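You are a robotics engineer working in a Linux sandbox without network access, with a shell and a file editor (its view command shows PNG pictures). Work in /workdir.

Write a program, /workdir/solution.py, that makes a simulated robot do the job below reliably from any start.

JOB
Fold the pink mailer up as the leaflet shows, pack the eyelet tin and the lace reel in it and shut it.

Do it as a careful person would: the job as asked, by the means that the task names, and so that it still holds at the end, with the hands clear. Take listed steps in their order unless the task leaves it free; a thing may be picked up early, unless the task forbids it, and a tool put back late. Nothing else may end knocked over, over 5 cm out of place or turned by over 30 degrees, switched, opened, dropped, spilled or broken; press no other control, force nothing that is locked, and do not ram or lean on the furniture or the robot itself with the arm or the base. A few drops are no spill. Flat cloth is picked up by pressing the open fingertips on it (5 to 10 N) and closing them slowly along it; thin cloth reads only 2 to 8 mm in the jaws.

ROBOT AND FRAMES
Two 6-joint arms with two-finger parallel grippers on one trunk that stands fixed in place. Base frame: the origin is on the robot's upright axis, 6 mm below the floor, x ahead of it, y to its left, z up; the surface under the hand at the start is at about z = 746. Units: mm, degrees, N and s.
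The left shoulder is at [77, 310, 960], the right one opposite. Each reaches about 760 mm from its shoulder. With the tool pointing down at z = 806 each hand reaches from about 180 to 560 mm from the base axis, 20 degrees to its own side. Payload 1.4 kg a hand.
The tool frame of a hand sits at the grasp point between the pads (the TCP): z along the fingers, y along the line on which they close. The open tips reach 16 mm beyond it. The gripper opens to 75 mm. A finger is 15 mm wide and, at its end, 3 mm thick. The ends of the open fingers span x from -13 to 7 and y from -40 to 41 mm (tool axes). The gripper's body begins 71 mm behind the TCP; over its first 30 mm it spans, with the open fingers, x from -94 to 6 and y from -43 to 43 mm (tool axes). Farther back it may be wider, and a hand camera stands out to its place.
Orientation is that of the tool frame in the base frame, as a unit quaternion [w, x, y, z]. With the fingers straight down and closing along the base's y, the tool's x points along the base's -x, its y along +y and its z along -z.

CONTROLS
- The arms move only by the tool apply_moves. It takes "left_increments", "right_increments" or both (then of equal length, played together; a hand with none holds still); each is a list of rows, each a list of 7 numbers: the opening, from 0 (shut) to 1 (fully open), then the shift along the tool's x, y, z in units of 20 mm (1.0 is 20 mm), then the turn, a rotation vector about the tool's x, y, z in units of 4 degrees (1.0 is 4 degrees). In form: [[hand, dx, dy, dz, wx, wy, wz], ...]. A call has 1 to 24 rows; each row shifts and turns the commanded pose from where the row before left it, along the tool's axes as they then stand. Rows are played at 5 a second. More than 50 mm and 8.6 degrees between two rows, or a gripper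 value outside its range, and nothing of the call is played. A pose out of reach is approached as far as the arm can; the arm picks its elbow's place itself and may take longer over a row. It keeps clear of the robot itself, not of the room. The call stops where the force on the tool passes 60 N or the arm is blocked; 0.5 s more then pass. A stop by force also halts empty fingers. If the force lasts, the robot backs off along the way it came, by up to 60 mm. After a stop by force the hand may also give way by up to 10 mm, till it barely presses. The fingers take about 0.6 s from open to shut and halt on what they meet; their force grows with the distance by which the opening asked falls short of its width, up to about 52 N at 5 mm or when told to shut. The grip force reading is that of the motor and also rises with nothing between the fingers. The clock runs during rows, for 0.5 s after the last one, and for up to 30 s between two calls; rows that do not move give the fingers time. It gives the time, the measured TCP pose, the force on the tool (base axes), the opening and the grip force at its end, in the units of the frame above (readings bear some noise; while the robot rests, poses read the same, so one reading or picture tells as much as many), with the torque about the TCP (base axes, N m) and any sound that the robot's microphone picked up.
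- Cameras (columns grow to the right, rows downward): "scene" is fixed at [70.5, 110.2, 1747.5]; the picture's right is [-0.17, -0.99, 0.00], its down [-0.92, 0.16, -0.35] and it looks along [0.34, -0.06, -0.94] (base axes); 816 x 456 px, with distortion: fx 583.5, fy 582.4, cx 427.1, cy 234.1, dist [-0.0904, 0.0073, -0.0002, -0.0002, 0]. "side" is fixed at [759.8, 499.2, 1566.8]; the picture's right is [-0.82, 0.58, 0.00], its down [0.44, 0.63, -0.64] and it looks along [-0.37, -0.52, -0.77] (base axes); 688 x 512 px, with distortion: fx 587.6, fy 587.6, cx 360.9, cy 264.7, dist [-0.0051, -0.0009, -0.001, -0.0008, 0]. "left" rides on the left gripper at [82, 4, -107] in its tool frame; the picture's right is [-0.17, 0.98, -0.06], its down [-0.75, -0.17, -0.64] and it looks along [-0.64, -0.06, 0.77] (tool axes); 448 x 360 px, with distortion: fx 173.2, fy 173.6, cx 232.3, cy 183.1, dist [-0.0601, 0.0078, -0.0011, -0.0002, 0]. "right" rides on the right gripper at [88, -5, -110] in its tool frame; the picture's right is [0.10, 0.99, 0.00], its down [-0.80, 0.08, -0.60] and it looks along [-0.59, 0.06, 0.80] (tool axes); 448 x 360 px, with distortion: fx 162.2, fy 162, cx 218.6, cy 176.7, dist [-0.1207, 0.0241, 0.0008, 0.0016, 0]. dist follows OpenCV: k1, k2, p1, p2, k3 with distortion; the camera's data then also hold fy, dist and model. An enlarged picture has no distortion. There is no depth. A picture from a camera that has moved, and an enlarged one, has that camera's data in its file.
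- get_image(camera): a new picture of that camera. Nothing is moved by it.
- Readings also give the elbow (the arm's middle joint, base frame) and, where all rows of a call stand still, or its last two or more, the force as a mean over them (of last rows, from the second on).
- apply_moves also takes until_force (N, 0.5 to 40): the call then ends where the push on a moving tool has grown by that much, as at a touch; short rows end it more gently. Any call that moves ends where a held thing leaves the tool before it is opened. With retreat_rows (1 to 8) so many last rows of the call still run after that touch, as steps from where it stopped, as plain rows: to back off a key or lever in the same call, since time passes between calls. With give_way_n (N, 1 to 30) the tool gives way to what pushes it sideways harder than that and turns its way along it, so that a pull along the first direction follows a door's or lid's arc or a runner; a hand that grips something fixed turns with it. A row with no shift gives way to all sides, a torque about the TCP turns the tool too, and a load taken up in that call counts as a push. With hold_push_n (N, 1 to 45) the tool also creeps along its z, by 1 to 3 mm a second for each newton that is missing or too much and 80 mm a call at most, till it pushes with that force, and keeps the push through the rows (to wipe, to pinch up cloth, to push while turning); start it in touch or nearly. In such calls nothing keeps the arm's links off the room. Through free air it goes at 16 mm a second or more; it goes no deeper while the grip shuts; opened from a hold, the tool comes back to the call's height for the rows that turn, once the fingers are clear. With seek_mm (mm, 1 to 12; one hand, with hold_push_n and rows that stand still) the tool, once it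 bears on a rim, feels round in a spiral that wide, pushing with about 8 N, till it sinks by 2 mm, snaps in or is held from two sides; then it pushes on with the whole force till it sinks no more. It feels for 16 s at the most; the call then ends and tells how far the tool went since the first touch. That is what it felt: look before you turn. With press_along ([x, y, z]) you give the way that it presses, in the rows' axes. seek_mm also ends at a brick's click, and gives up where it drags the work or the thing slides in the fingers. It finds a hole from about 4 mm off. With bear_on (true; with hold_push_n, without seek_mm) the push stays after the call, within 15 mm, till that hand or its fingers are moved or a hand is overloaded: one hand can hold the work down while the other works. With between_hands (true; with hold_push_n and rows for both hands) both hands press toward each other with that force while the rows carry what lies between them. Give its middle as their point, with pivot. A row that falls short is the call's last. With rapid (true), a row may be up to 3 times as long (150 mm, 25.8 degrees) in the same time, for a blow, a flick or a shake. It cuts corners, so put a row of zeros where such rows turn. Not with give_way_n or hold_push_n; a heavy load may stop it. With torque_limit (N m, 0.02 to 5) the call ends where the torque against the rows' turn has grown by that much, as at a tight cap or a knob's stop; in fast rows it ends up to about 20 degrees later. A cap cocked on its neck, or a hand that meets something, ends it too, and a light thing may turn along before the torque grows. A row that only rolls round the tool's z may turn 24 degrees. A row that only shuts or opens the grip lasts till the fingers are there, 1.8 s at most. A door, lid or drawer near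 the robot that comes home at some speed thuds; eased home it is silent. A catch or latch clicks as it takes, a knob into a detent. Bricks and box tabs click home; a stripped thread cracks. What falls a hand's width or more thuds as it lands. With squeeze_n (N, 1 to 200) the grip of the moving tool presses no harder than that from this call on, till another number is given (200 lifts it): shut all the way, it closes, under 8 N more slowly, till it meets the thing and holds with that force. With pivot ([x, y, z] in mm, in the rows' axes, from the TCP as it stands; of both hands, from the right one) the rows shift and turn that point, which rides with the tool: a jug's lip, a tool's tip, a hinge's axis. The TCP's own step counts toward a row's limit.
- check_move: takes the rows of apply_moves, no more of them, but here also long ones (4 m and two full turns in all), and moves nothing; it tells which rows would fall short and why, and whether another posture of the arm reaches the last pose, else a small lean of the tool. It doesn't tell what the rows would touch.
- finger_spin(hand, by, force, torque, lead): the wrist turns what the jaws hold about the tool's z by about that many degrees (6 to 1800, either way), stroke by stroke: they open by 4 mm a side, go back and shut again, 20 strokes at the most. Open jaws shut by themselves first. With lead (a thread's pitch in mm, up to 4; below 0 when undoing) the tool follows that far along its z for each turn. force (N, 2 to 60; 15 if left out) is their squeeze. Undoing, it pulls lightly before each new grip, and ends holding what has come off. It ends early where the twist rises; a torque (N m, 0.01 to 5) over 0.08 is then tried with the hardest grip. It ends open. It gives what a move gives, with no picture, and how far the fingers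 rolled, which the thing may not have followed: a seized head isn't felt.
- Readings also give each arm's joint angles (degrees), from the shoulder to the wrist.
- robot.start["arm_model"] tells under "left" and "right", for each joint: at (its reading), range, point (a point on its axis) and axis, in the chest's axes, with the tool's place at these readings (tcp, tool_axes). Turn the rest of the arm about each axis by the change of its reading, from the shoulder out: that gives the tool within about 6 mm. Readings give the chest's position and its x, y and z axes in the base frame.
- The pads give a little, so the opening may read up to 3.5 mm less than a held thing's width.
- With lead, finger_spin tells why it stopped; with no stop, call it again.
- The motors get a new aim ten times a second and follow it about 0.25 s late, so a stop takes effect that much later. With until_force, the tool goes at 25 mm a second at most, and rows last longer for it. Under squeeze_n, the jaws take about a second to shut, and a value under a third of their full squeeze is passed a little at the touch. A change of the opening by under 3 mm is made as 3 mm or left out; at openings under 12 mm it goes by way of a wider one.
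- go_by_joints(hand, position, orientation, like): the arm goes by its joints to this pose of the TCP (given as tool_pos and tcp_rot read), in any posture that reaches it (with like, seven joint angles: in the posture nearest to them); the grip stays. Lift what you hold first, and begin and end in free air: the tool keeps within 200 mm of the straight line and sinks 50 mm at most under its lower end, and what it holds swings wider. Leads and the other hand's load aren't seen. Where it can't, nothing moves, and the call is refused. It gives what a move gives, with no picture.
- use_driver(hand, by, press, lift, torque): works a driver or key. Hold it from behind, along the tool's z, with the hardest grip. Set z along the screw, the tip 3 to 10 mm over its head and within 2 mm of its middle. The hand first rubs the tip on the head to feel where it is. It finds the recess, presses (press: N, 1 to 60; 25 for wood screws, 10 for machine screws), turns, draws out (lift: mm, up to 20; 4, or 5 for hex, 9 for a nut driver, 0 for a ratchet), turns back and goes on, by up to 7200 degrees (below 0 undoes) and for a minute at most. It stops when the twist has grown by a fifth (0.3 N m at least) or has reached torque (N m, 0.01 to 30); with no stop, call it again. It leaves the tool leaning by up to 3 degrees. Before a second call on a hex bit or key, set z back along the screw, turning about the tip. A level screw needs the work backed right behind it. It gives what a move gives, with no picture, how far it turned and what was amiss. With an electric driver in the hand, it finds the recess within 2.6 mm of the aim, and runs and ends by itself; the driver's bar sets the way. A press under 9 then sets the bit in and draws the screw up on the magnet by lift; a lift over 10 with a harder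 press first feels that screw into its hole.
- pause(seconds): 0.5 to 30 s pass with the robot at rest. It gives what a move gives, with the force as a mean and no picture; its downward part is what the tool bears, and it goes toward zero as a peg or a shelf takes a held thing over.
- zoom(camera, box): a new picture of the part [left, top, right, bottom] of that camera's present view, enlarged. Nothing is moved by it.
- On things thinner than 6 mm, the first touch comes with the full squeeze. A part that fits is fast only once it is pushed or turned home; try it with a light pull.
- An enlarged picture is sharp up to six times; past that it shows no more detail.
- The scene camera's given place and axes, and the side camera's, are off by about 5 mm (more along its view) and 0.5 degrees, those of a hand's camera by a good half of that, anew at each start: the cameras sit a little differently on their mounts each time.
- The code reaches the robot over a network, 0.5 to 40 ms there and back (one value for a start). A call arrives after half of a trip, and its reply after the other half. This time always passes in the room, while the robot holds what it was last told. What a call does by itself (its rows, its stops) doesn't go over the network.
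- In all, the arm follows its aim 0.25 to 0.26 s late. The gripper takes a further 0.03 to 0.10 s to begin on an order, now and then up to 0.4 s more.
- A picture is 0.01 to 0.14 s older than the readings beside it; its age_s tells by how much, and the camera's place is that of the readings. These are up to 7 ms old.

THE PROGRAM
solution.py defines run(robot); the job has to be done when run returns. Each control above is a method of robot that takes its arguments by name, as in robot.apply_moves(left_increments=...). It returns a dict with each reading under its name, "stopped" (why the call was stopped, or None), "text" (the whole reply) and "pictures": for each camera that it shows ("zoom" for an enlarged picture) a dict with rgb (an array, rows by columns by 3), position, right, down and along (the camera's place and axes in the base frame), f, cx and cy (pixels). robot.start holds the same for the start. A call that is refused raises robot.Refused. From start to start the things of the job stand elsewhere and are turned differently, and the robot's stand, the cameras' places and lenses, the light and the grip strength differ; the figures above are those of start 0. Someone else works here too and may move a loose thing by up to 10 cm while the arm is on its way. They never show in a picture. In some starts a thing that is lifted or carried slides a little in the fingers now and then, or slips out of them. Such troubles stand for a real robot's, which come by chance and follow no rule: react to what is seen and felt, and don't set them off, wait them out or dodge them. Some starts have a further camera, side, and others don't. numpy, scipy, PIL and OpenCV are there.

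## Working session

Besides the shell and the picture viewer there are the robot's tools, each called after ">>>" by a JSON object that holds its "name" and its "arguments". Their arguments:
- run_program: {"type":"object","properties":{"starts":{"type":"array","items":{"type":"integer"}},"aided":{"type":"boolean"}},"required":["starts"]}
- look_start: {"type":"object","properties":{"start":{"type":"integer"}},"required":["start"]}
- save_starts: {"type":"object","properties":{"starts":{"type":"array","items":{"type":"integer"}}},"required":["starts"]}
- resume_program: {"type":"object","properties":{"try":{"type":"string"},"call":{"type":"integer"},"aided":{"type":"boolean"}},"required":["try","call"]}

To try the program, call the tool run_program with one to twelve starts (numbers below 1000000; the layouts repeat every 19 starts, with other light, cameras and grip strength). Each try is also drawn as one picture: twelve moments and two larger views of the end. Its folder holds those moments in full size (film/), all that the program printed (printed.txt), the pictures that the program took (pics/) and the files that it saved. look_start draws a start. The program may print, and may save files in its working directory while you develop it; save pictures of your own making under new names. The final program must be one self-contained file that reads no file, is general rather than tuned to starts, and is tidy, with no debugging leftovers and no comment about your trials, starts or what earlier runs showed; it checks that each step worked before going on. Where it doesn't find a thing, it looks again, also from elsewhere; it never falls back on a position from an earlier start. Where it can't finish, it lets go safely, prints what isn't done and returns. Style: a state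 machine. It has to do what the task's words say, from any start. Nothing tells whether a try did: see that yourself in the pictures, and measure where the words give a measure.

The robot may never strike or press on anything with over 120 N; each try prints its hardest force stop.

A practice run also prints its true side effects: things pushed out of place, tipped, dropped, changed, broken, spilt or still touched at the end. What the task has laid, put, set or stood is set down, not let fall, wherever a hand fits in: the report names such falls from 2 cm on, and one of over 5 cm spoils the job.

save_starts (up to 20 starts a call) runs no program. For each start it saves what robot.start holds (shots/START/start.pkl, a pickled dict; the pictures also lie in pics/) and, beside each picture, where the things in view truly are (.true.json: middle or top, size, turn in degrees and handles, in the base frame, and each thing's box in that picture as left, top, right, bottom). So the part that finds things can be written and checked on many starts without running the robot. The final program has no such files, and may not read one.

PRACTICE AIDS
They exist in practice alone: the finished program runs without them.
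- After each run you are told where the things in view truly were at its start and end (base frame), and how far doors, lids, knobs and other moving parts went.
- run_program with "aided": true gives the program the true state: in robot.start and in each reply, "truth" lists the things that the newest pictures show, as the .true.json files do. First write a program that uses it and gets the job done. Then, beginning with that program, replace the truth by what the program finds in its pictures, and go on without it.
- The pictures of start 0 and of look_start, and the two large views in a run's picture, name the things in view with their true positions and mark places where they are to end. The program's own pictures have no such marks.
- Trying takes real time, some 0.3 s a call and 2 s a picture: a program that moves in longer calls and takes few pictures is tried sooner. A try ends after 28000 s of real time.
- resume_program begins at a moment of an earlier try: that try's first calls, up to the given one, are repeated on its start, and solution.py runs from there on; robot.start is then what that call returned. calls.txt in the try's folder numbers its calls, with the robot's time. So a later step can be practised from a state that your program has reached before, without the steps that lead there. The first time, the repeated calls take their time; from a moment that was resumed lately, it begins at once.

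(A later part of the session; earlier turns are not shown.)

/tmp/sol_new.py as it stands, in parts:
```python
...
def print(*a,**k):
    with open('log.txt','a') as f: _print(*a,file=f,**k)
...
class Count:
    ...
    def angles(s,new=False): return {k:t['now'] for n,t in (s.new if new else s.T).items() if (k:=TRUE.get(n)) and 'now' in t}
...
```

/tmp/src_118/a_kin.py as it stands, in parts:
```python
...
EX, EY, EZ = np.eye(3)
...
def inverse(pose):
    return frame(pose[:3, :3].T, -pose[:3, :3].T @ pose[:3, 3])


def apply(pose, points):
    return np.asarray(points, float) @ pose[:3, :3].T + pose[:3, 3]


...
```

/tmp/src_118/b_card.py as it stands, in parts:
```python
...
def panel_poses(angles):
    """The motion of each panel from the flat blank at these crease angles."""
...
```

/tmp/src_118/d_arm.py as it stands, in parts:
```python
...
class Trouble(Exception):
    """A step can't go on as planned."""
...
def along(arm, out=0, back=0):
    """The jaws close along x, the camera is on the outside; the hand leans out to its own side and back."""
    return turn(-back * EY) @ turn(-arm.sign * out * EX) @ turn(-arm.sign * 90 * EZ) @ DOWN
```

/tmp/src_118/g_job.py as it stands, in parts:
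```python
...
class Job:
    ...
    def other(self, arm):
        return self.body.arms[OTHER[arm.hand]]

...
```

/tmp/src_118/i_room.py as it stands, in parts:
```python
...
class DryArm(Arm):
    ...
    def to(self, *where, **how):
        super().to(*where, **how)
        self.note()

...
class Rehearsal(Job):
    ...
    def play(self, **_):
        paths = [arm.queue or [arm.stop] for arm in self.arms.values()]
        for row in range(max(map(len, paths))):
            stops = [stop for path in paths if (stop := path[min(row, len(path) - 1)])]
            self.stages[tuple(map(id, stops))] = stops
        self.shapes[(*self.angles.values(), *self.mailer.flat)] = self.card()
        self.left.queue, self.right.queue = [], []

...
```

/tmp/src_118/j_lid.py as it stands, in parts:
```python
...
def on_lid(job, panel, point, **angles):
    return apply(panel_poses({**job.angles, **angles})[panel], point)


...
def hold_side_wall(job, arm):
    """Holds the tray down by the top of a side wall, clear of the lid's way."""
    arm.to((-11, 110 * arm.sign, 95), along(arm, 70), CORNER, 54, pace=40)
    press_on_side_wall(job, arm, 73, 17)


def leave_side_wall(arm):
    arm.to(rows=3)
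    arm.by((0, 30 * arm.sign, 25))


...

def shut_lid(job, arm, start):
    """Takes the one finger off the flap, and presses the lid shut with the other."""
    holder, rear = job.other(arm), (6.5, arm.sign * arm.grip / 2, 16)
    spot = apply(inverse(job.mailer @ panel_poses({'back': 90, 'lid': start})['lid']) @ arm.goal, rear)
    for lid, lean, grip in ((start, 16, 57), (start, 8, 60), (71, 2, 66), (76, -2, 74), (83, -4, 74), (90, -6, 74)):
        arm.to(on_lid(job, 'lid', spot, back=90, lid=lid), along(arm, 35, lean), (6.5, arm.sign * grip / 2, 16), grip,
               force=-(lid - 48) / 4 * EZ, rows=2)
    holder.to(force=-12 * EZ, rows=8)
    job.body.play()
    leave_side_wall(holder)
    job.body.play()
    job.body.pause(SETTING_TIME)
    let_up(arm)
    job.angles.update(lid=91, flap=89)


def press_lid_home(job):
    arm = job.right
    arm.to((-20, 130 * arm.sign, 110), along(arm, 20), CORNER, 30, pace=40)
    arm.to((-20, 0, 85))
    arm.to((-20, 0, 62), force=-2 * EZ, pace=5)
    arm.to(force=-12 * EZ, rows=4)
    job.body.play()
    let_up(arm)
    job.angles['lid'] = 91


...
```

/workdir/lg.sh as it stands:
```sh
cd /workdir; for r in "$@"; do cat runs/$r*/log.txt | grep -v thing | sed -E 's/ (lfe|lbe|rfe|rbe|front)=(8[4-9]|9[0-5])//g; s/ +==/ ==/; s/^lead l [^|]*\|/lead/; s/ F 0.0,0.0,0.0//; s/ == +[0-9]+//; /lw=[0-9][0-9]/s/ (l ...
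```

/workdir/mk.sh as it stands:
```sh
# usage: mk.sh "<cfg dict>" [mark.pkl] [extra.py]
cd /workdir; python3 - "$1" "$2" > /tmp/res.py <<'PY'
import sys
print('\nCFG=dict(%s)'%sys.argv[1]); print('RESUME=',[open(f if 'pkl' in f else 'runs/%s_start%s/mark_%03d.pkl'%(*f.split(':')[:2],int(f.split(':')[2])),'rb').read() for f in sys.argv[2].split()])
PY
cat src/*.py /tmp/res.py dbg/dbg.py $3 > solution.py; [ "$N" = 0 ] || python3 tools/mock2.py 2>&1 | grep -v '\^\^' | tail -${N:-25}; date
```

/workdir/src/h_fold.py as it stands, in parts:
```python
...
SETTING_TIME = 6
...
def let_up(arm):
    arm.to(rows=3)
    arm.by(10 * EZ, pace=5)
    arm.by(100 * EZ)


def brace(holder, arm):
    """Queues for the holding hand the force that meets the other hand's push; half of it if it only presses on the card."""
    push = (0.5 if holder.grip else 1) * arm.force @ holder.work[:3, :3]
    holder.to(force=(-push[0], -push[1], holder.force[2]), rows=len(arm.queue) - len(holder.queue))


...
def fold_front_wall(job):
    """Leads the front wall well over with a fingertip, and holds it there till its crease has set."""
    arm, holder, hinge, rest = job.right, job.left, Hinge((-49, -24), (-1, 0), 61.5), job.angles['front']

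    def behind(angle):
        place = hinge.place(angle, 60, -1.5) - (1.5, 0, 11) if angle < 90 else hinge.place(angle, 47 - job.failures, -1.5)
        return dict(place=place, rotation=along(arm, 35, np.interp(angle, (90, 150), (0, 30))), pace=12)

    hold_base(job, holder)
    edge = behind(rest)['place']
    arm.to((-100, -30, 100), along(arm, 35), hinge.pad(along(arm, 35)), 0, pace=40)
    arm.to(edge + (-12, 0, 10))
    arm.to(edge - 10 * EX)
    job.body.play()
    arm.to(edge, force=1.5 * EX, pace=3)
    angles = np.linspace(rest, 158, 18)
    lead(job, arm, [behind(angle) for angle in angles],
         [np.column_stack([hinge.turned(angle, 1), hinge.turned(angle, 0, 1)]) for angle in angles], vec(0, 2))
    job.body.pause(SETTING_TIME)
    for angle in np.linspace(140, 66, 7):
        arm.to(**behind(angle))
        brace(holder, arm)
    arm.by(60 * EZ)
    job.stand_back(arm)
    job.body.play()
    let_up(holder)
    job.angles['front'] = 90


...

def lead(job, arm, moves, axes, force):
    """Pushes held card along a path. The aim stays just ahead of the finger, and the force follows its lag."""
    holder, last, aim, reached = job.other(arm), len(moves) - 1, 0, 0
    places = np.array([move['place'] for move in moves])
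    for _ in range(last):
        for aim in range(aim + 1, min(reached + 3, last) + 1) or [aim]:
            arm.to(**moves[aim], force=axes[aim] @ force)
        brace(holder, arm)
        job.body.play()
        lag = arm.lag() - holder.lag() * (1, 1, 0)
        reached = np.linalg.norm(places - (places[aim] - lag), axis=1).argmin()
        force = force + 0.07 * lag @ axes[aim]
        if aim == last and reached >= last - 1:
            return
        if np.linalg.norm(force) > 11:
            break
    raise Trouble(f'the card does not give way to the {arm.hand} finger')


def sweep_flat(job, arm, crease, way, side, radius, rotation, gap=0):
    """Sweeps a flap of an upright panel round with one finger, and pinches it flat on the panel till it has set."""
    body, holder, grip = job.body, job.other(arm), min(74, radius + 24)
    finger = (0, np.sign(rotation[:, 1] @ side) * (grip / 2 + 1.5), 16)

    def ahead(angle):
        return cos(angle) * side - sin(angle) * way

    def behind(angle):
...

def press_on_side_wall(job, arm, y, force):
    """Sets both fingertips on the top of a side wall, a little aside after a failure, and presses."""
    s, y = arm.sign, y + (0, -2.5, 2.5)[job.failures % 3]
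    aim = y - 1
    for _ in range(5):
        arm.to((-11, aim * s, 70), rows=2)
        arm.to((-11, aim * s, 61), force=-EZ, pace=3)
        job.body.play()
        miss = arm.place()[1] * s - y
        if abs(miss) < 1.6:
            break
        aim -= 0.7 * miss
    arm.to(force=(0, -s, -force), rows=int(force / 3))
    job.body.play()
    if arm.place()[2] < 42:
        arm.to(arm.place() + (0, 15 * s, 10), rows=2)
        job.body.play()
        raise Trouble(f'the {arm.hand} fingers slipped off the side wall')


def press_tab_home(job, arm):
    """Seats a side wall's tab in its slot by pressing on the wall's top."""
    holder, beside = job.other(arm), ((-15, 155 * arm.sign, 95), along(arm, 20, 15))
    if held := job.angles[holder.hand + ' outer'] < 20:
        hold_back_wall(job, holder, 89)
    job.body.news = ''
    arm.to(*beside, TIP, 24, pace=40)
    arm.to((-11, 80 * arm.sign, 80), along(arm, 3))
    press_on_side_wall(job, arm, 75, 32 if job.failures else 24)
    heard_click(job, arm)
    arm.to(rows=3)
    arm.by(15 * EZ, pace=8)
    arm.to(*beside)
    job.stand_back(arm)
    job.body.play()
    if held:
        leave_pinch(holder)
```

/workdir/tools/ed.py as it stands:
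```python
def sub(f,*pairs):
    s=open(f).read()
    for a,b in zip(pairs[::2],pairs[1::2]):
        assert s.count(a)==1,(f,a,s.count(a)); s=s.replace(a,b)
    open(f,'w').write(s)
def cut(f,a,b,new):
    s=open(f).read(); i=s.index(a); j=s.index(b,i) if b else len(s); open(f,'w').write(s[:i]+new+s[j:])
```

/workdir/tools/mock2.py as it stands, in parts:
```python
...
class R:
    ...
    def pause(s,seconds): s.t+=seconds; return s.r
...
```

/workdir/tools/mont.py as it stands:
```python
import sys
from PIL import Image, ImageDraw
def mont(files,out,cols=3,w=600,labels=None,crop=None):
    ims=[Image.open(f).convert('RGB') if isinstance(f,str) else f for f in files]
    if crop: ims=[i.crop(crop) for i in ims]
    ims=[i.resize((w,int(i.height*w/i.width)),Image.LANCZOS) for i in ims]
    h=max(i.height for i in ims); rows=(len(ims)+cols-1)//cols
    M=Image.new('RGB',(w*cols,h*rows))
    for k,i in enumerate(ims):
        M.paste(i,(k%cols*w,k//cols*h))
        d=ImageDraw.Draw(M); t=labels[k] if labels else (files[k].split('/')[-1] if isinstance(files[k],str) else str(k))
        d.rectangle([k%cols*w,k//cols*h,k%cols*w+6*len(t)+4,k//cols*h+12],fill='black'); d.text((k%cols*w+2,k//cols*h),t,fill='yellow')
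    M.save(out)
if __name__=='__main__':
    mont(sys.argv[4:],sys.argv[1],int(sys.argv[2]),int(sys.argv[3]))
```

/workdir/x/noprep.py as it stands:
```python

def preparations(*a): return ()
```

>>> {"name": "resume_program", "arguments": {"try": "118_start75", "call": 207, "aided": true}}

```text
start 75: the program ran to its end; ended at 427 s after 34 calls; force stops 0; side effects: none; picture: runs/122_start75/film.png
truly, at the start (base frame, mm): pink mailer middle [304.0, 71.0, 734.0], turned -125.0 degrees; eyelet tin middle [524.0, 195.0, 742.0], turned -126.0 degrees; pink mailer inside top [307.0, 69.0, 736.0], turned -125.0 degrees; lace reel middle [372.0, -297.0, 742.0], turned 16.0 degrees; pink mailer right back ear middle [312.0, -52.0, 734.0], turned to 0.0 degrees (shut 90.0, open 0.0); pink mailer right lid wing middle [381.0, -92.0, 734.0], turned to 0.0 degrees (shut 90.0, open 0.0); pink mailer right wall top middle [221.0, -45.0, 734.0], turned to -0.0 degrees (shut 90.0, open 0.0); pink mailer right outer wall middle [241.0, -18.0, 734.0], turned to -0.0 degrees (shut 90.0, open 0.0); pink mailer right inner wall middle [202.0, -72.0, 734.0], turned to -0.0 degrees (shut 90.0, open 0.0); spacer strip middle [313.0, 451.0, 744.0], turned 23.0 degrees; pink mailer back wall middle [369.0, 26.0, 734.0], turned to -0.0 degrees (shut 90.0, open 0.0); pink mailer lid middle [432.0, -19.0, 734.0], turned to -0.0 degrees (shut 90.0, open 0.0); spacer strip middle [325.0, 502.0, 744.0], turned 8.0 degrees; board rest middle [334.0, 545.0, 738.0], turned -10.0 degrees; spacer strip middle [361.0, 536.0, 744.0], turned -10.0 degrees; book page middle [298.0, 338.0, 747.0], turned -105.0 degrees
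truly, at the end (base frame, mm): pink mailer middle [422.0, -53.0, 734.0], turned -91.0 degrees; eyelet tin middle [524.0, 195.0, 742.0], turned -126.0 degrees; pink mailer inside top [426.0, -53.0, 736.0], turned -91.0 degrees; lace reel middle [372.0, -297.0, 742.0], turned 16.0 degrees; pink mailer left inner wall middle [423.0, 123.0, 735.0], turned to 0.1 degrees (shut 90.0, open 0.0); pink mailer right inner wall middle [420.0, -229.0, 735.0], turned to 0.0 degrees (shut 90.0, open 0.0); pink mailer left wall top middle [423.0, 90.0, 734.0], turned to 0.3 degrees (shut 90.0, open 0.0); pink mailer right wall top middle [420.0, -196.0, 734.0], turned to 0.1 degrees (shut 90.0, open 0.0); book page middle [388.0, 314.0, 747.0], turned -105.0 degrees; pink mailer left front ear middle [367.0, 43.0, 763.0], turned to -12.5 degrees (shut 90.0, open 0.0); pink mailer right front ear middle [365.0, -148.0, 763.0], turned to -12.5 degrees (shut 90.0, open 0.0); pink mailer left outer wall middle [423.0, 56.0, 734.0], turned to 0.0 degrees (shut 90.0, open 0.0); pink mailer right outer wall middle [420.0, -162.0, 734.0], turned to 0.0 degrees (shut 90.0, open 0.0); pink mailer right back ear middle [475.0, -129.0, 770.0], turned to 89.7 degrees (shut 90.0, open 0.0); pink mailer left back ear middle [477.0, 23.0, 770.0], turned to 84.4 degrees (shut 90.0, open 0.0); board rest middle [343.0, 326.0, 738.0], turned -105.0 degrees
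truly, parts that move: pink mailer right back ear turns from 90 (shut) to 0 (open) degrees: 0 at the start, 0 to 172 on the way, 89.7 at the end; pink mailer right lid wing turns from 90 (shut) to 0 (open) degrees: 0 at the start, 0 to 0.5 on the way, 0.5 at the end; pink mailer right wall top turns from 90 (shut) to 0 (open) degrees: -0 at the start, -0 to 0.2 on the way, 0.1 at the end; pink mailer right outer wall turns from 90 (shut) to 0 (open) degrees: -0 at the start, -0 to 0.9 on the way, 0 at the end; pink mailer right inner wall turns from 90 (shut) to 0 (open) degrees: -0 at the start, -0 to -0 on the way, 0 at the end; pink mailer back wall turns from 90 (shut) to 0 (open) degrees: -0 at the start, -0.1 to 89.6 on the way, 44.4 at the end; pink mailer lid turns from 90 (shut) to 0 (open) degrees: -0 at the start, -0.4 to 0.6 on the way, 0.4 at the end; pink mailer left front ear turns from 90 (shut) to 0 (open) degrees: -0 at the start, -27.9 to -0 on the way, -12.5 at the end
```

>>> {"name": "resume_program", "arguments": {"try": "118_start52", "call": 488, "aided": true}}

```text
start 52: the program ran to its end; ended at 1115 s after 78 calls; force stops 0; side effects: none; picture: runs/123_start52/film.png
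truly, at the start (base frame, mm): pink mailer middle [324.0, 67.0, 738.0], turned -96.0 degrees; eyelet tin middle [473.0, -219.0, 746.0], turned -71.0 degrees; pink mailer inside top [328.0, 66.0, 740.0], turned -96.0 degrees; lace reel middle [494.0, 256.0, 745.0], turned 87.0 degrees; yellow baby t-shirt middle [420.0, -442.0, 758.0], its own corners (two of the hem, then the upper outer ends) [[376.0, -532.0, 738.0], [422.0, -508.0, 759.0], [527.0, -502.0, 740.0], [366.0, -359.0, 738.0]], the middle of its top edge [511.0, -454.0, 745.0], 26% lying open; spacer strip middle [173.0, 475.0, 749.0], turned 4.0 degrees; board rest middle [184.0, 506.0, 742.0], turned 24.0 degrees; spacer strip middle [156.0, 511.0, 749.0], turned 3.0 degrees; book back board middle [307.0, 529.0, 760.0], turned -79.0 degrees; spacer strip middle [184.0, 404.0, 747.0], turned 11.0 degrees; spacer strip middle [137.0, 574.0, 749.0], turned 6.0 degrees; spacer strip middle [146.0, 598.0, 749.0], turned 11.0 degrees; thumb nut middle [389.0, 450.0, 743.0], turned 114.0 degrees; book page middle [230.0, 313.0, 750.0], turned -87.0 degrees; thumb nut middle [391.0, 406.0, 743.0], turned 110.0 degrees; board rest middle [277.0, 315.0, 742.0], turned -87.0 degrees
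truly, at the end (base frame, mm): pink mailer middle [387.0, -17.0, 738.0], turned -89.0 degrees; eyelet tin middle [385.0, -47.0, 749.0], turned 1.0 degrees; lace reel middle [387.0, 11.0, 748.0], turned 90.0 degrees; pink mailer left lid wing middle [391.0, 48.0, 827.0], turned to 97.4 degrees (shut 90.0, open 0.0); pink mailer left wall top middle [386.0, 59.0, 799.0], turned to 94.8 degrees (shut 90.0, open 0.0); pink mailer left outer wall middle [386.0, 62.0, 769.0], turned to 89.6 degrees (shut 90.0, open 0.0); pink mailer left back ear middle [413.0, 59.0, 767.0], turned to 89.4 degrees (shut 90.0, open 0.0); book page middle [324.0, 317.0, 750.0], turned -87.0 degrees; pink mailer left inner wall middle [386.0, 55.0, 769.0], turned to 84.5 degrees (shut 90.0, open 0.0); pink mailer left front ear middle [358.0, 58.0, 768.0], turned to 89.5 degrees (shut 90.0, open 0.0); pink mailer right wall top middle [389.0, -92.0, 799.0], turned to 88.7 degrees (shut 90.0, open 0.0); pink mailer right lid wing middle [393.0, -81.0, 827.0], turned to 96.2 degrees (shut 90.0, open 0.0); yellow baby t-shirt middle [420.0, -442.0, 758.0], its own corners (two of the hem, then the upper outer ends) [[376.0, -532.0, 738.0], [422.0, -508.0, 759.0], [527.0, -502.0, 740.0], [366.0, -359.0, 738.0]], the middle of its top edge [511.0, -454.0, 745.0], 26% lying open; pink mailer right outer wall middle [389.0, -95.0, 769.0], turned to 89.5 degrees (shut 90.0, open 0.0); rose button middle [485.0, 363.0, 745.0], turned 158.0 degrees; board rest middle [277.0, 315.0, 742.0], turned -87.0 degrees
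truly, parts that move: pink mailer left inner wall turns from 90 (shut) to 0 (open) degrees: -0 at the start, -0 to 109.6 on the way, 84.5 at the end; pink mailer left wall top turns from 90 (shut) to 0 (open) degrees: -0 at the start, -0 to 95.7 on the way, 94.8 at the end; pink mailer left outer wall turns from 90 (shut) to 0 (open) degrees: -0 at the start, -0.8 to 90.9 on the way, 89.6 at the end; pink mailer left back ear turns from 90 (shut) to 0 (open) degrees: 0 at the start, 0 to 172 on the way, 89.4 at the end; pink mailer left front ear turns from 90 (shut) to 0 (open) degrees: -0 at the start, -20.3 to 172 on the way, 89.5 at the end; pink mailer left lid wing turns from 90 (shut) to 0 (open) degrees: 0 at the start, -1.4 to 167.5 on the way, 97.4 at the end; pink mailer back wall turns from 90 (shut) to 0 (open) degrees: -0 at the start, -0 to 91.3 on the way, 90.4 at the end; pink mailer lid turns from 90 (shut) to 0 (open) degrees: -0 at the start, -4 to 61.4 on the way, 32.3 at the end
```

```bash
cd /workdir && sh lg.sh 121 122 123
```

```text
MARK 182 stand the front wall up t=388
hold_bas l 28,5,2 off 2,5,-1 F -2.0,-0.0,-15.0 w27 | [-1. -1.  1.] -0  front=44 back=40 lbe=102
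fold_fro r -104,-24,30 off 2,0,1 w0 | [-1. -1.  1.] -0  front=44 back=40 lbe=102
lead r -78,-24,42 off 4,-0,3 F 1.8,0.0,0.9 w0 | [ 6. -4.  1.] -1 1 front=61 back=40 lbe=102
lead r -58,-24,49 off 2,-1,2 F 2.2,0.0,-0.1 w0 | [11. -5.  2.] -1 1 front=74 back=40 lbe=102
lead r -44,-24,47 off 7,-4,4 F 2.8,0.0,-0.9 w0 | [13. -6.  0.] -2  back=40 lbe=102
lead r -33,-24,44 off 2,-4,-0 F 2.9,0.0,-1.9 w0 | [14. -7.  1.] -1  back=40 lbe=102
lead r -28,-24,42 off 1,-5,-1 F 3.6,0.0,-2.3 w0 | [17. -9.  1.] -0  back=40 lbe=102
lead r -28,-24,42 off 5,-4,0 F 4.7,0.0,-2.2 w0 | [18. -9.  1.] -0 1 front=99 back=40 lbe=102
lead r -24,-24,40 off 7,-6,2 F 5.2,0.0,-2.9 w0 | [18. -9.  1.] -0 1 front=107 back=40 lbe=102
lead r -19,-24,36 off 8,-6,2 F 5.6,0.0,-3.7 w0 | [ 18. -10.   1.] -0 1 front=116 back=40 lbe=102
lead r -15,-24,33 off 8,-6,2 F 5.7,0.0,-4.5 w0 | [ 19. -10.   0.] 1  front=124 back=40 lbe=102
lead r -12,-24,28 off 9,-7,3 F 5.8,0.0,-5.4 w0 | [ 19. -10.   0.] 1  front=132 back=40 lbe=102
lead r -6,-24,19 off 10,-7,8 F 4.9,0.0,-6.9 w0 | [ 21. -10.   0.] 1  front=140 back=40 lfe=-10 lbe=102 rfe=-10
lead r -6,-24,19 off 11,-8,7 F 5.5,0.0,-7.4 w0 | [ 21. -10.   0.] 1  front=141 back=40 lfe=-12 lbe=102 rfe=-12
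lead r -6,-24,19 off 11,-8,7 F 6.1,0.0,-7.9 w0 | [ 21. -10.   0.] 1  front=141 back=40 lfe=-13 lbe=102 rfe=-13
lead r -6,-24,19 off 11,-8,6 F 6.7,0.0,-8.4 w0 | [ 21. -10.   0.] 1  front=142 back=40 lfe=-14 lbe=102 rfe=-14
stand the front wall up: the card does not give way to the right finger
TROUBLE 27.5 0.0 [('fold_front_wall', 'lead(job, arm, [behind(angle) for angle in angles],'), ('lead', "raise Trouble(f'the card does not give way to the {arm.hand} finger')")]
let_go r -22,-79,132 off -2,-2,2 w30 | [ 20. -13.   0.] 3  front=79 back=40 lbe=102
let_go l 50,53,112 off -2,-1,-1 w74 | [ 37. -10.   1.] 3  front=79 back=40 lbe=96
  see 241 (437,-94,12) front=79
MARK 241 end t=421
MARK 207 stand the front wall up t=392
hold_bas l 28,5,2 off -6,3,-4 F -2.0,0.0,-15.0 w28 | [-1.  0.  0.] -0  front=45 back=44
fold_fro r -103,-24,32 off 4,-2,0 w0 | [-1.  0.  0.] -0  front=45 back=44
lead r -76,-24,43 off 2,3,4 F 1.8,-0.0,0.8 w0 | [-1.  0.  0.] -0  front=68 back=44
lead r -48,-24,47 off -2,2,4 F 1.4,-0.0,-0.1 w0 | [-1.  0.  0.] -0  back=44
lead r -28,-24,42 off -17,1,-6 F 0.8,-0.0,-0.8 w0 | [-1.  0.  0.] -0  front=97 back=44
lead r -23,-24,39 off -14,1,-5 F 1.6,-0.0,-0.5 w0 | [-1.  0.  0.] -0  front=109 back=44
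lead r -15,-24,32 off -9,1,-5 F 2.1,-0.0,-0.7 w0 | [-1.  0.  0.] -0  front=132 back=44
lead r -6,-24,19 off -12,1,3 F 2.1,-0.0,-1.1 w0 | [-1.  0.  0.] -0  front=144 back=44 lfe=-17 rfe=-17
fold_fro l 28,5,2 off -5,3,-4 F 0.0,0.0,-15.0 w27 | r 2,-230,130 off 0,2,1 w0 | [0. 0. 0.] -0  back=44 lfe=-12 rfe=-12
  see 241 (429,-50,-0) lfe=-8 rfe=-8
MARK 241 end t=427
MARK 488 shut the lid t=1072
press_on l -11,72,61 off 0,-2,1 F 0.0,0.0,-1.0 w54 | [-0. -0.  0.] 0  flap=48 lw=97 rw=96
press_on l -11,74,61 off -2,-3,1 F 0.0,0.0,-1.0 w54 | [-0. -0.  0.] 0  flap=48 lw=97 rw=96
press_on l -11,74,61 off -4,-1,-3 F -0.0,-1.0,-17.0 w54 | [-0. -0.  0.] 0  flap=48 lw=97 rw=96
tuck_fla r 31,12,196 off -1,-0,-1 w40 | [-0. -0.  0.] 0  flap=48 lw=97 rw=96
lead r -7,12,165 off 5,-3,-6 F 0.5,0.0,-3.3 w40 | [-0. -0.  0.] 0  lid=11 flap=70 lw=97 rw=96
lead r -28,12,143 off 5,-3,-2 F 0.6,0.0,-2.8 w49 | [-0. -0.  0.] 0  lid=23 flap=78 lw=97 rw=96
lead r -38,12,123 off -1,-3,-2 F 0.4,0.0,-2.7 w58 | [-0. -0.  0.] 0  lid=34 flap=83 lw=98 rw=96
lead r -32,12,115 off -9,-3,-2 F 0.3,0.0,-2.6 w59 | [-0. -0.  0.] 0  lid=38 flap=88 lw=99 rw=96
lead r -28,12,111 off -8,-3,-0 F 0.7,0.0,-2.5 w56 | [-0. -0.  0.] 0  lid=37 flap=96 lw=99 rw=96
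lead r -23,12,108 off -6,-3,1 F 1.0,0.0,-2.4 w50 | [-0. -0.  0.] 0  lid=36 flap=107 lw=98 rw=96
lead r -21,12,107 off -5,-3,-0 F 1.2,0.0,-2.5 w49 | [-0. -0.  0.] 0  lid=36 flap=113 lw=98 rw=96
lead r 18,12,95 off -1,-3,3 F 1.4,0.0,-3.0 w46 | [-0. -0.  0.] 0  lid=40 flap=116 lw=100 rw=96
lead r 17,12,93 off -2,-3,3 F 1.3,0.0,-3.1 w45 | [-0. -0.  0.] 0  lid=43 flap=116 lw=100 rw=96
lead r 15,12,91 off -1,-3,3 F 1.2,0.0,-3.3 w45 | [-0. -0.  0.] 0  lid=46 flap=116 lw=100 rw=96
lead r 14,12,90 off -2,-3,4 F 1.1,0.0,-3.5 w45 | [-0. -0.  0.] 0  lid=49 flap=116 lw=100 rw=96
lead r 12,12,88 off -2,-3,4 F 1.1,0.0,-3.7 w45 | [-0. -0.  0.] 0  lid=52 flap=116 lw=101 rw=96
lead r 11,12,86 off -2,-3,4 F 1.2,0.0,-3.9 w45 | [-0. -0.  0.] 0  lid=54 flap=115 lw=102 rw=96
lead r 9,12,84 off -2,-3,4 F 1.2,0.0,-4.1 w44 | [-0. -0.  0.] 0  lid=57 flap=116 lw=104 rw=96
lead r 8,12,82 off -1,-3,5 F 1.2,0.0,-4.4 w45 | [-0. -0.  0.] 0  lid=59 flap=116 lw=104 rw=96
lead r 8,12,82 off -2,-2,5 F 1.0,0.0,-4.8 w45 | [-0. -0.  0.] 0  lid=60 flap=116 lw=105 rw=96
lead r 7,12,79 off -1,-2,6 F 1.1,0.0,-5.0 w45 | [-0. -0.  0.] 0  lid=61 flap=116 lw=105 rw=96
lead r 7,12,79 off -2,-2,6 F 0.9,0.0,-5.5 w45 | [-0.  1.  0.] 0  lid=61 flap=116 lw=105 rw=96
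shut the lid: the card does not give way to the right finger
TROUBLE 54.0 45.2 [('tuck_flap', 'lead(job, arm, [straddle(arm, lid, 122, rear=True) for lid in angles],'), ('lead', "raise Trouble(f'the card does not give way to the {arm.hand} finger')")]
let_go r -33,-38,188 off -1,1,-1 w74 | [-0.  1.  0.] 0  lid=33 flap=68 lw=97 rw=96
let_go l -14,144,151 off -1,2,-4 w74 | [ 4. 15.  0.] 0  lid=32 flap=68 lw=97 rw=96
  see 566 (394,-9,1) lid=33 flap=67 TRUE
MARK 566 end t=1115
```

```bash
cd /workdir && P=runs/123_start52/pics; ls $P | grep png | tr '\n' ' '; A=($(ls $P/*zoom.png)); B=($(ls $P/*right.png)); L=($(ls $P/*left.png)); python3 tools/mont.py v/m.png 3 440 ${L[2]} ${A[3]} ${A[21]} ${B[8]} ${B[14]} ${B[18]}
```

```text
542_right.png 544_zoom.png 545_left.png 547_zoom.png 548_left.png 550_zoom.png 551_left.png 553_zoom.png 554_right.png 556_zoom.png 557_left.png 559_zoom.png 560_left.png 562_zoom.png 563_left.png 565_zoom.png 566_left.png 568_zoom.png 569_left.png 571_zoom.png 572_left.png 574_zoom.png 575_left.png 578_zoom.png 579_left.png 581_zoom.png 582_left.png 584_zoom.png 585_left.png 587_zoom.png 588_left.png 590_zoom.png 591_left.png 593_zoom.png 594_left.png 596_zoom.png 597_left.png 599_zoom.png 600_left.png 602_zoom.png 603_left.png 605_zoom.png 606_left.png 608_zoom.png 609_left.png 611_zoom.png 612_right.png 614_zoom.png 615_left.png 617_zoom.png 618_zoom.png 619_left.png 620_right.png 
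```

View /workdir/v/m.png

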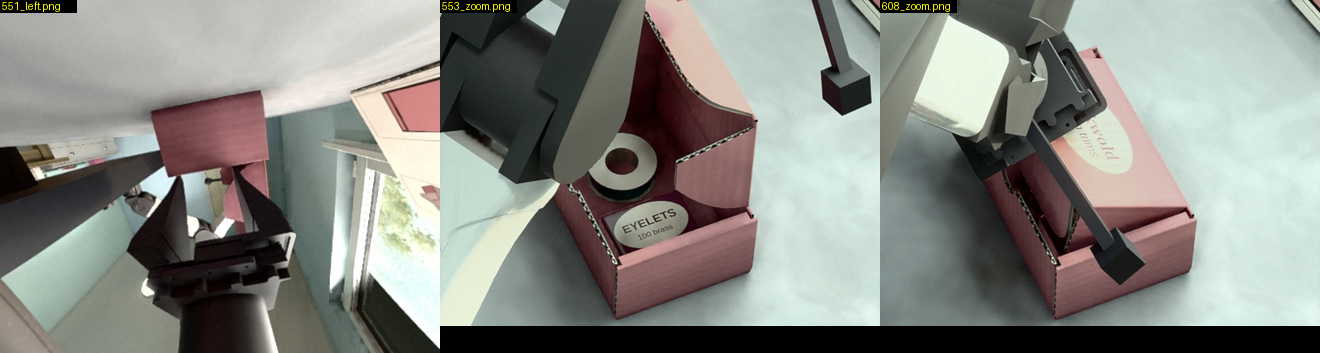

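```bash
cd /workdir && python3 - <<'E'
import cv2,numpy as np
P='runs/123_start52/pics/'
ims=[cv2.resize(cv2.rotate(cv2.imread(P+f'{n}_left.png')[130:250,140:300],cv2.ROTATE_180),None,fx=3,fy=3,interpolation=cv2.INTER_CUBIC) for n in (551,585,609)]
cv2.imwrite('v/m.png',(255*(np.hstack(ims)/255)**.6).astype('u1'))
E
cat src/b_card.py
```

```text
# ---------------------------------------------------------------- the mailer

# The mailer's frame: the origin in the middle of its base, x toward the lid, y to the left.
CARD = 3.0


def both_sides(half):
    return half + [(x, -y) for x, y in reversed(half)]


def mailer_panels():
    """For each panel its parent, a point of its crease, the way it runs from there, and its flat outline."""
    notch = [(-110.5 + 11 * np.sin(a), 11 * np.cos(a)) for a in np.radians([0, 35, 70])]
    panels = {
        'base': (None, (49, 0), (-1, 0), both_sides([(-49, 78.2), (49, 78.2)])),
        'front': ('base', (-49, 0), (-1, 0), both_sides([(-49, 75), (-110.5, 75)] + notch)),
        'back': ('base', (49, 0), (1, 0), both_sides([(49, 75), (110, 75)])),
        'lid': ('back', (110, 0), (1, 0), both_sides([(110, 67), (205.5, 67)])),
        'flap': ('lid', (205.5, 0), (1, 0),
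                 both_sides([(205.5, 62.5), (240, 62.5), (247.8, 61), (254.5, 56.5), (259, 49.8), (260.5, 42)])),
    }
    for side, s in SIGN.items():
        ear = [(52.5, 75), (52.5, 116), (56, 120), (92.5, 120), (107.5, 94.5), (108, 75)]
        wing = [(112, 67), (113.5, 76), (121, 92), (134, 106), (153, 119.5), (181.5, 119.5), (198.5, 67)]
        for name, parent, crease, outline in [
            ('front ear', 'front', 75, [(-x, y) for x, y in ear]),
            ('back ear', 'back', 75, ear),
            ('wing', 'lid', 67, wing),
            ('outer', 'base', 78.2, [(-50.5, 78.2), (-50.5, 139.2), (50.5, 139.2), (50.5, 78.2)]),
            ('top', side + ' outer', 139.2, [(-46.5, 139.2), (-46.2, 146.2), (46.2, 146.2), (46.5, 139.2)]),
            ('inner', side + ' top', 146.2, [(-46.2, 146.2), (-43.5, 205.5), (43.5, 205.5), (46.2, 146.2)]),
        ]:
            panels[f'{side} {name}'] = (parent, (0, s * crease), (0, s), [(x, s * y) for x, y in outline])
    return {name: (parent, vec(*point, 0), vec(*way, 0), np.array([vec(x, y, 0) for x, y in outline]))
            for name, (parent, point, way, outline) in panels.items()}


PANELS = mailer_panels()


def panel_poses(angles):
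    """The motion of each panel from the flat blank at these crease angles."""
    poses = {None: np.eye(4)}
    for name, (parent, point, way, _) in PANELS.items():
        angle = angles.get(name, 0)
        poses[name] = poses[parent] @ about(point, angle * vec(way[1], -way[0], 0)) if angle else poses[parent]
    return poses


def rim_of(outline, step=3):
    """Points along an outline and their outward normals."""
    points, normals = [], []
    following = np.roll(outline, -1, 0)
    sense = np.sign(np.cross(outline, following)[:, 2].sum())
    for a, b in zip(outline, following):
        for distance in np.arange(2, np.linalg.norm(b - a) - 1.9, step):
            points.append(a + distance * unit(b - a))
            normals.append(sense * np.cross(unit(b - a), EZ))
    return np.array(points), np.array(normals)


SLABS = [np.vstack([outline + CARD / 2 * EZ, outline - CARD / 2 * EZ]) for *_, outline in PANELS.values()]
```

View /workdir/v/m.png

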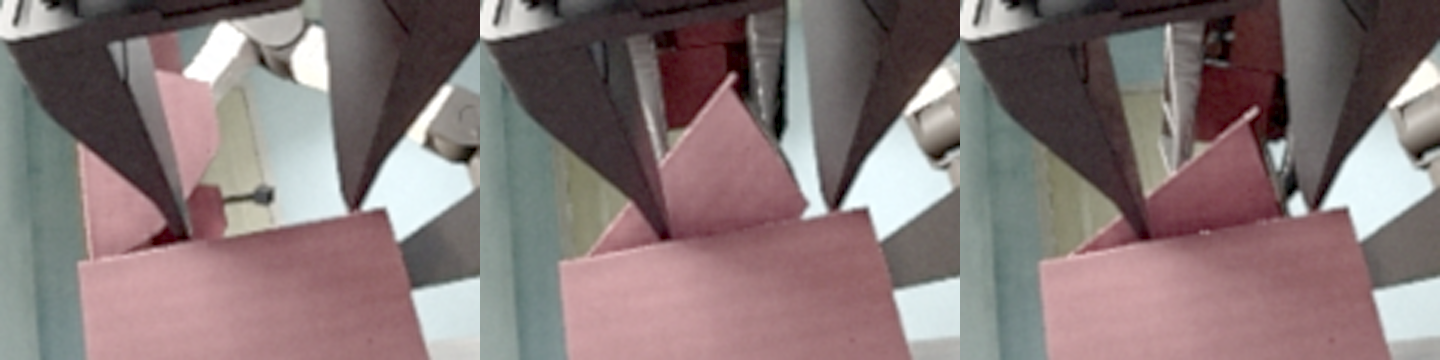

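```bash
cd /workdir && grep -H 'slipped off' runs/*/log.txt | cut -c1-120; echo; grep -H 'does not give way' runs/1[01]*/log.txt | cut -c1-120; python3 - <<'E'
import sys; sys.path.insert(0,'tools')
print(open('tools/hand.py').read()[:1500])
E
```

```text
runs/088_start13/log.txt:press the left tab home: the left fingers slipped off the side wall
runs/088_start13/log.txt:TROUBLE 25.2 25.5 [('press_tab_home', 'press_on_side_wall(job, arm, 32 if job.failures else 24)
runs/093_start6/log.txt:stand the lid up: the left fingers slipped off the side wall
runs/093_start6/log.txt:TROUBLE 55.6 73.8 [('open_lid', 'hold_side_wall(job, holder)'), ('hold_side_wall', 'press_on_sid
runs/105_start27/log.txt:shut the lid: the left fingers slipped off the side wall
runs/105_start27/log.txt:TROUBLE 54.5 73.9 [('tuck_flap', 'hold_side_wall(job, holder)'), ('hold_side_wall', 'press_on_s
runs/105_start27/log.txt:shut the lid: the left fingers slipped off the side wall
runs/105_start27/log.txt:TROUBLE 54.5 73.9 [('tuck_flap', 'hold_side_wall(job, holder)'), ('hold_side_wall', 'press_on_s
runs/105_start27/log.txt:stand the lid up: the left fingers slipped off the side wall
runs/105_start27/log.txt:TROUBLE 54.5 74.5 [('open_lid', 'hold_side_wall(job, holder)'), ('hold_side_wall', 'press_on_si
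runs/105_start27/log.txt:stand the lid up: the left fingers slipped off the side wall
runs/105_start27/log.txt:TROUBLE 54.5 74.5 [('open_lid', 'hold_side_wall(job, holder)'), ('hold_side_wall', 'press_on_si
runs/105_start27/log.txt:stand the lid up: the left fingers slipped off the side wall
runs/105_start27/log.txt:TROUBLE 54.5 74.5 [('open_lid', 'hold_side_wall(job, holder)'), ('hold_side_wall', 'press_on_si
runs/105_start27/log.txt:stand the lid up: the left fingers slipped off the side wall
runs/105_start27/log.txt:TROUBLE 54.5 74.5 [('open_lid', 'hold_side_wall(job, holder)'), ('hold_side_wall', 'press_on_si
runs/105_start27/log.txt:stand the lid up: the left fingers slipped off the side wall
runs/105_start27/log.txt:TROUBLE 54.5 74.5 [('open_lid', 'hold_side_wall(job, holder)'), ('hold_side_wall', 'press_on_si
runs/105_start27/log.txt:stand the lid up: the left fingers slipped off the side wall
runs/105_start27/log.txt:TROUBLE 54.5 74.5 [('open_lid', 'hold_side_wall(job, holder)'), ('hold_side_wall', 'press_on_si
runs/107_start27/log.txt:press the right tab home: the right fingers slipped off the side wall
runs/107_start27/log.txt:TROUBLE 23.8 24.4 [('press_tab_home', 'press_on_side_wall(job, arm, 32 if job.failures else 24)

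runs/105_start27/log.txt:shut the lid: the card does not give way to the right finger
runs/105_start27/log.txt:TROUBLE 53.3 43.9 [('tuck_flap', 'lead(job, arm, [straddle(arm, lid, 122) for lid in angles], [
runs/107_start27/log.txt:shut the lid: the card does not give way to the right finger
runs/107_start27/log.txt:TROUBLE 54.0 57.7 [('tuck_flap', 'lead(job, arm, [straddle(arm, *step) for step in bend], [lid_
runs/118_start46/log.txt:shut the lid: the card does not give way to the right finger
runs/118_start46/log.txt:TROUBLE 53.9 44.5 [('tuck_flap', 'lead(job, arm, [straddle(arm, lid, 122, rear=True) for lid in
runs/118_start51/log.txt:shut the lid: the card does not give way to the right finger
runs/118_start51/log.txt:TROUBLE 53.5 45.4 [('tuck_flap', 'lead(job, arm, [straddle(arm, lid, 122, rear=True) for lid in
runs/118_start52/log.txt:shut the lid: the card does not give way to the right finger
runs/118_start52/log.txt:TROUBLE 54.0 46.7 [('tuck_flap', 'lead(job, arm, [straddle(arm, lid, 122, rear=True) for lid in
runs/118_start52/log.txt:shut the lid: the card does not give way to the right finger
runs/118_start52/log.txt:TROUBLE 53.6 46.4 [('tuck_flap', 'lead(job, arm, [straddle(arm, lid, 122, rear=True) for lid in
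import sys; sys.path.insert(0,'/workdir/src')
from a_kin import *
exec(open('/workdir/src/b_card.py').read())
def hand_points(w,step=5,wrist=True):
    P=[]
    for z in np.r_[np.arange(16,-64,-step),-64]:
        x0=np.interp(-z,[-16,-5,34,46,53],[-5,-13,-50,-70,-93]); t=np.interp(-z,[-16,10,53],[3,6.5,24])
        for x in np.linspace(x0,6.5,int((6.5-x0)/step)+2):
            for s in (1,-1): P+=[(x,s*w/2,z),(x,s*(w/2+t),z)] if x>-52 else [(x,s*min(w/2+8,41),z)]
    for z in (-64,-88):
        for x in np.linspace(-94,7,int(100/step/2)+1):
            for y in np.linspace(-41,41,int(80/step/2)+1): P.append((x,y,z))
    for z in np.arange(-88,-190,-step*2):
        for a in np.arange(0,6.28,.4): P.append((-44+29*np.cos(a),29*np.sin(a),z))
    for d in np.ndindex(2,2,2): P.append(vec(85,0,-115)+(np.array(d)*2-1)*14)
    for t in np.linspace(0,1,8):
        for y in (-12,12): P.append((1-t)*vec(-15,y,-125)+t*vec(75,y,-130))
    return np.array(P,float)
def poly_dist(P,O):
    """distance of points to a slab"""
    a=O[:,:2]; b=np.roll(a,-1,0); p=P[:,None,:2]; t=np.clip(((p-a)*(b-a)).sum(-1)/((b-a)**2).sum(-1),0,1)
    d=np.linalg.norm(p-a-t[...,None]*(b-a),axis=-1).min(1)
    with np.errstate(all='ignore'): ins=(((a[:,1]>p[...,1])!=(b[:,1]>p[...,1]))&(p[...,0]<(b[:,0]-a[:,0])*(p[...,1]-a[:,1])/(b[:,1]-a[:,1])+a[:,0])).sum(1)%2==1
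    return np.hypot(d*~ins,P[:,2])-1.5
_hp={}
def gaps(pose,w,angles,skip=(),tip=8,lim=12):
    if w not in _hp: _hp[w]=hand_points(w,4)
    L=_hp[w]
```

```bash
cd /workdir && python3 - <<'E'
exec(open('tools/ed.py').read())
cut('src/h_fold.py','def lead(job','def sweep_flat(','''def lead(job, arm, moves, axes, force):
    """Pushes held card along a path. The aim stays just ahead of the finger, and the force follows its lag."""
    holder, last, aim, reached = job.other(arm), len(moves) - 1, 0, 0
    places, landed_off = np.array([move['place'] for move in moves]), holder.lag() * (holder.grip > 0)
    for _ in range(last):
        for aim in range(aim + 1, min(reached + 3, last) + 1) or [aim]:
            arm.to(**moves[aim], force=axes[aim] @ force)
        brace(holder, arm)
        job.body.play()
        lag = arm.lag() - (holder.lag() - landed_off) * (1, 1, 0)
        reached = np.linalg.norm(places - (places[aim] - lag), axis=1).argmin()
        force = force + 0.07 * lag @ axes[aim]
        if aim == last and reached >= last - 1 or np.linalg.norm(force) > 11:
            break
    if reached < 0.72 * last:
        raise Trouble(f'the card does not give way to the {arm.hand} finger')


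''')
sub('src/h_fold.py','np.linspace(rest, 158, 18)','np.linspace(rest, 150, 17)','np.linspace(140, 66, 7)','np.linspace(135, 66, 7)',
 'def press_on_side_wall(job, arm, y, force):','def press_on_side_wall(job, arm, force):',
 's, y = arm.sign, y + (0, -2.5, 2.5)[job.failures % 3]','s, y = arm.sign, (75, 77, 73)[job.failures % 3]',
 'press_on_side_wall(job, arm, 75, 32','press_on_side_wall(job, arm, 32')
sub('src/j_lid.py','press_on_side_wall(job, arm, 73, 17)','press_on_side_wall(job, arm, 17)')
E
cat src/i_room.py | sed -n 1,140p
```

```text
# ---------------------------------------------------------------- making room for a step

HOME = vec(390, -30)
AMPLE = 10
LEAST_ELBOW = 46
THING_RADIUS = {'lace reel': 27, 'eyelet tin': 38}
ON_TABLE = vec((-40, 60, 0), (-40, -60, 0), (40, 78, 0), (40, -78, 0))


class DryArm(Arm):
    """An arm that only notes where its moves end, or all their rows."""

    def __init__(self, arm, all_rows):
        vars(self).update(vars(arm), queue=[], stop=None, all_rows=all_rows)

    def pose(self):
        return self.goal

    def holds(self, least, most):
        return True

    def add(self, goal, force, _):
        self.goal, self.force = goal, force
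        self.queue.append(self.stop)
        if self.all_rows:
            self.note()

    def to(self, *where, **how):
        super().to(*where, **how)
        self.note()

    def note(self):
        self.stop = self.queue[-1] = (self, self.goal, self.point, self.grip, self.force, self.work)


class Rehearsal(Job):
    """A step that is gone through without moving, to tell by how many millimetres it clears its limits."""

    def __init__(self, job, *acts, avoid=()):
        vars(self).update(vars(job), body=self, angles=dict(job.angles), things=dict(job.things),
                          clicked=set(job.clicked), news='click')
        self.arms = {hand: DryArm(arm, len(avoid) > 0) for hand, arm in job.body.arms.items()}
        self.left, self.right = self.arms.values()
        self.avoid, self.stages, self.shapes = avoid, {}, {}
        for act in acts:
            act(self)
            self.stand_back(self.left, self.right)
            self.play()
        self.stages, self.shapes = list(self.stages.values()), np.unique(np.vstack(list(self.shapes.values())).round(), axis=0)

    def play(self, **_):
        paths = [arm.queue or [arm.stop] for arm in self.arms.values()]
        for row in range(max(map(len, paths))):
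            stops = [stop for path in paths if (stop := path[min(row, len(path) - 1)])]
            self.stages[tuple(map(id, stops))] = stops
        self.shapes[(*self.angles.values(), *self.mailer.flat)] = self.card()
        self.left.queue, self.right.queue = [], []

    def stand_back(self, *arms):
        for arm in arms:
            arm.stop = None
            arm.queue.append(None)

    def pause(self, *_):
        pass

    def glance(self, _):
        """The mailer comes a little nearer as its back wall is turned up."""
        self.set_mailer(self.mailer @ frame(origin=-8 * EX))

    def stage_margin(self, stops, motion):
        margins, real, commanded = [AMPLE], [], []
        for arm, goal, point, grip, force, work in stops:
            q, room = arm.joints_at(motion @ goal)
            read = arm.read_joints(q)[0]
            middles, radii = arm.balls(q)
            real.append((middles, radii))
            commanded.append(arm_balls(arm.hand, read + arm.yielding(read, point, force), grip))
            margins += [2 * room + 4, q[2] - LEAST_ELBOW, (self.table.gaps(middles) - radii).min() + 12,
                        chest_gap(commanded[-1]) - CHEST_ROOM - 4]
            if len(self.avoid):
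                margins.append((cdist(middles, apply(work, self.avoid)).min(1) - radii).min() - 8)
        return min(margins + [arm_gap(*real) + 4, arm_gap(*commanded) + 7] if len(stops) == 2 else margins)

    def arm_margin(self, margin, floor, motion=np.eye(4)):
        """The least of a margin and those of the arms; the reckoning ends as soon as it is under the floor."""
        for index, stops in enumerate(list(self.stages)):
            if margin <= floor:
                break
            if (less := self.stage_margin(stops, motion)) < margin:
                margin = less
                self.stages.insert(0, self.stages.pop(index))
        return margin

    def margin(self, floor=-np.inf, motion=np.eye(4)):
        """The margin of card and arms, with the mailer moved."""
        return self.arm_margin(min(self.table.gaps(apply(motion, self.shapes)).min() + 3,
                                   self.table.inset(apply(motion @ self.mailer, ON_TABLE)).min()), floor, motion)

    def low_points(self):
        """Points where card or a hand comes as low as the things' tops."""
        hands = [apply(goal, HAND_BALLS[:, :3]) + HAND_BALLS[:, 3:] * unit((x, y, -1))
                 for stops in self.stages for _, goal, *_ in stops for x in (-1, 1) for y in (-1, 1)]
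        points = np.vstack([self.shapes, *hands])
        return points[points[:, 2] < self.table.height + THING_HEIGHT + 6]


def choose(options, cost, margin):
    """The option whose margin, less its cost, is greatest, and that margin."""
    best = (-np.inf, None, -np.inf)
    for option in sorted(options, key=cost):
        floor = best[0] + cost(option)
        if floor >= AMPLE:
            break
        if (value := min(margin(option, floor), AMPLE)) > floor:
            best = (value - cost(option), option, value)
    return best[1:]


def raised_card(job):
    card = job.card()
    return card[card[:, 2] > job.table.height + 14]


def way_to(job, spot, count):
    return [blend(job.mailer, spot, share, vec(60, 0, 0)) for share in np.arange(1, count + 1) / count]


def best_spot(job, step_margin):
    """The mailer's pose that suits a step best of those that it can be slid to, and its margin."""
    card, back = job.card(), inverse(job.mailer)
    now = min(job.table.gaps(card).min(), -2)

    def margin(spot, floor):
        value = step_margin(floor, spot @ back)
        for pose in way_to(job, spot, 6) if value > floor else ():
            value = min(value, job.table.gaps(apply(pose @ back, card)).min() - now + 15)
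        return value
```

```bash
cd /workdir && python3 - <<'E'
exec(open('tools/ed.py').read())
cut('src/j_lid.py','def shut_lid(job','def press_lid_home(','''def shut_lid(job, arm, start):
    """Takes the one finger off the flap and the holding hand out of the wing's way, and presses the lid shut."""
    holder, rear = job.other(arm), (6.5, arm.sign * arm.grip / 2, 16)
    spot = apply(inverse(job.mailer @ panel_poses({'back': 90, 'lid': start})['lid']) @ arm.goal, rear)

    def press(*steps):
        for lid, lean, grip in steps:
            arm.to(on_lid(job, 'lid', spot, back=90, lid=lid), along(arm, 35, lean), (6.5, arm.sign * grip / 2, 16), grip,
                   force=-(lid - 48) / 4 * EZ, rows=2)
        job.body.play()

    holder.to(force=-12 * EZ, rows=6)
    press((start, 16, 57), (start, 8, 60), (71, 2, 66))
    leave_side_wall(holder)
    job.body.play()
    press((76, -2, 74), (83, -4, 74), (90, -6, 74))
    job.body.pause(SETTING_TIME)
    let_up(arm)
    job.angles.update(lid=91, flap=89)


''')
E
N=0 sh mk.sh "trace=['stand the front','shut'],once=['stand the front','shut'],cams=('side',),fresh=0" "118:41:182 118:75:207 118:51:482 118:52:488 118:46:521 118:55:478" x/noprep.py; Q=1 python3 tools/mock2.py runs/118_start52/mark_488.pkl 2>&1 | tail -3
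```

```text
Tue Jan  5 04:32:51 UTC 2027
end
mock time 39
```

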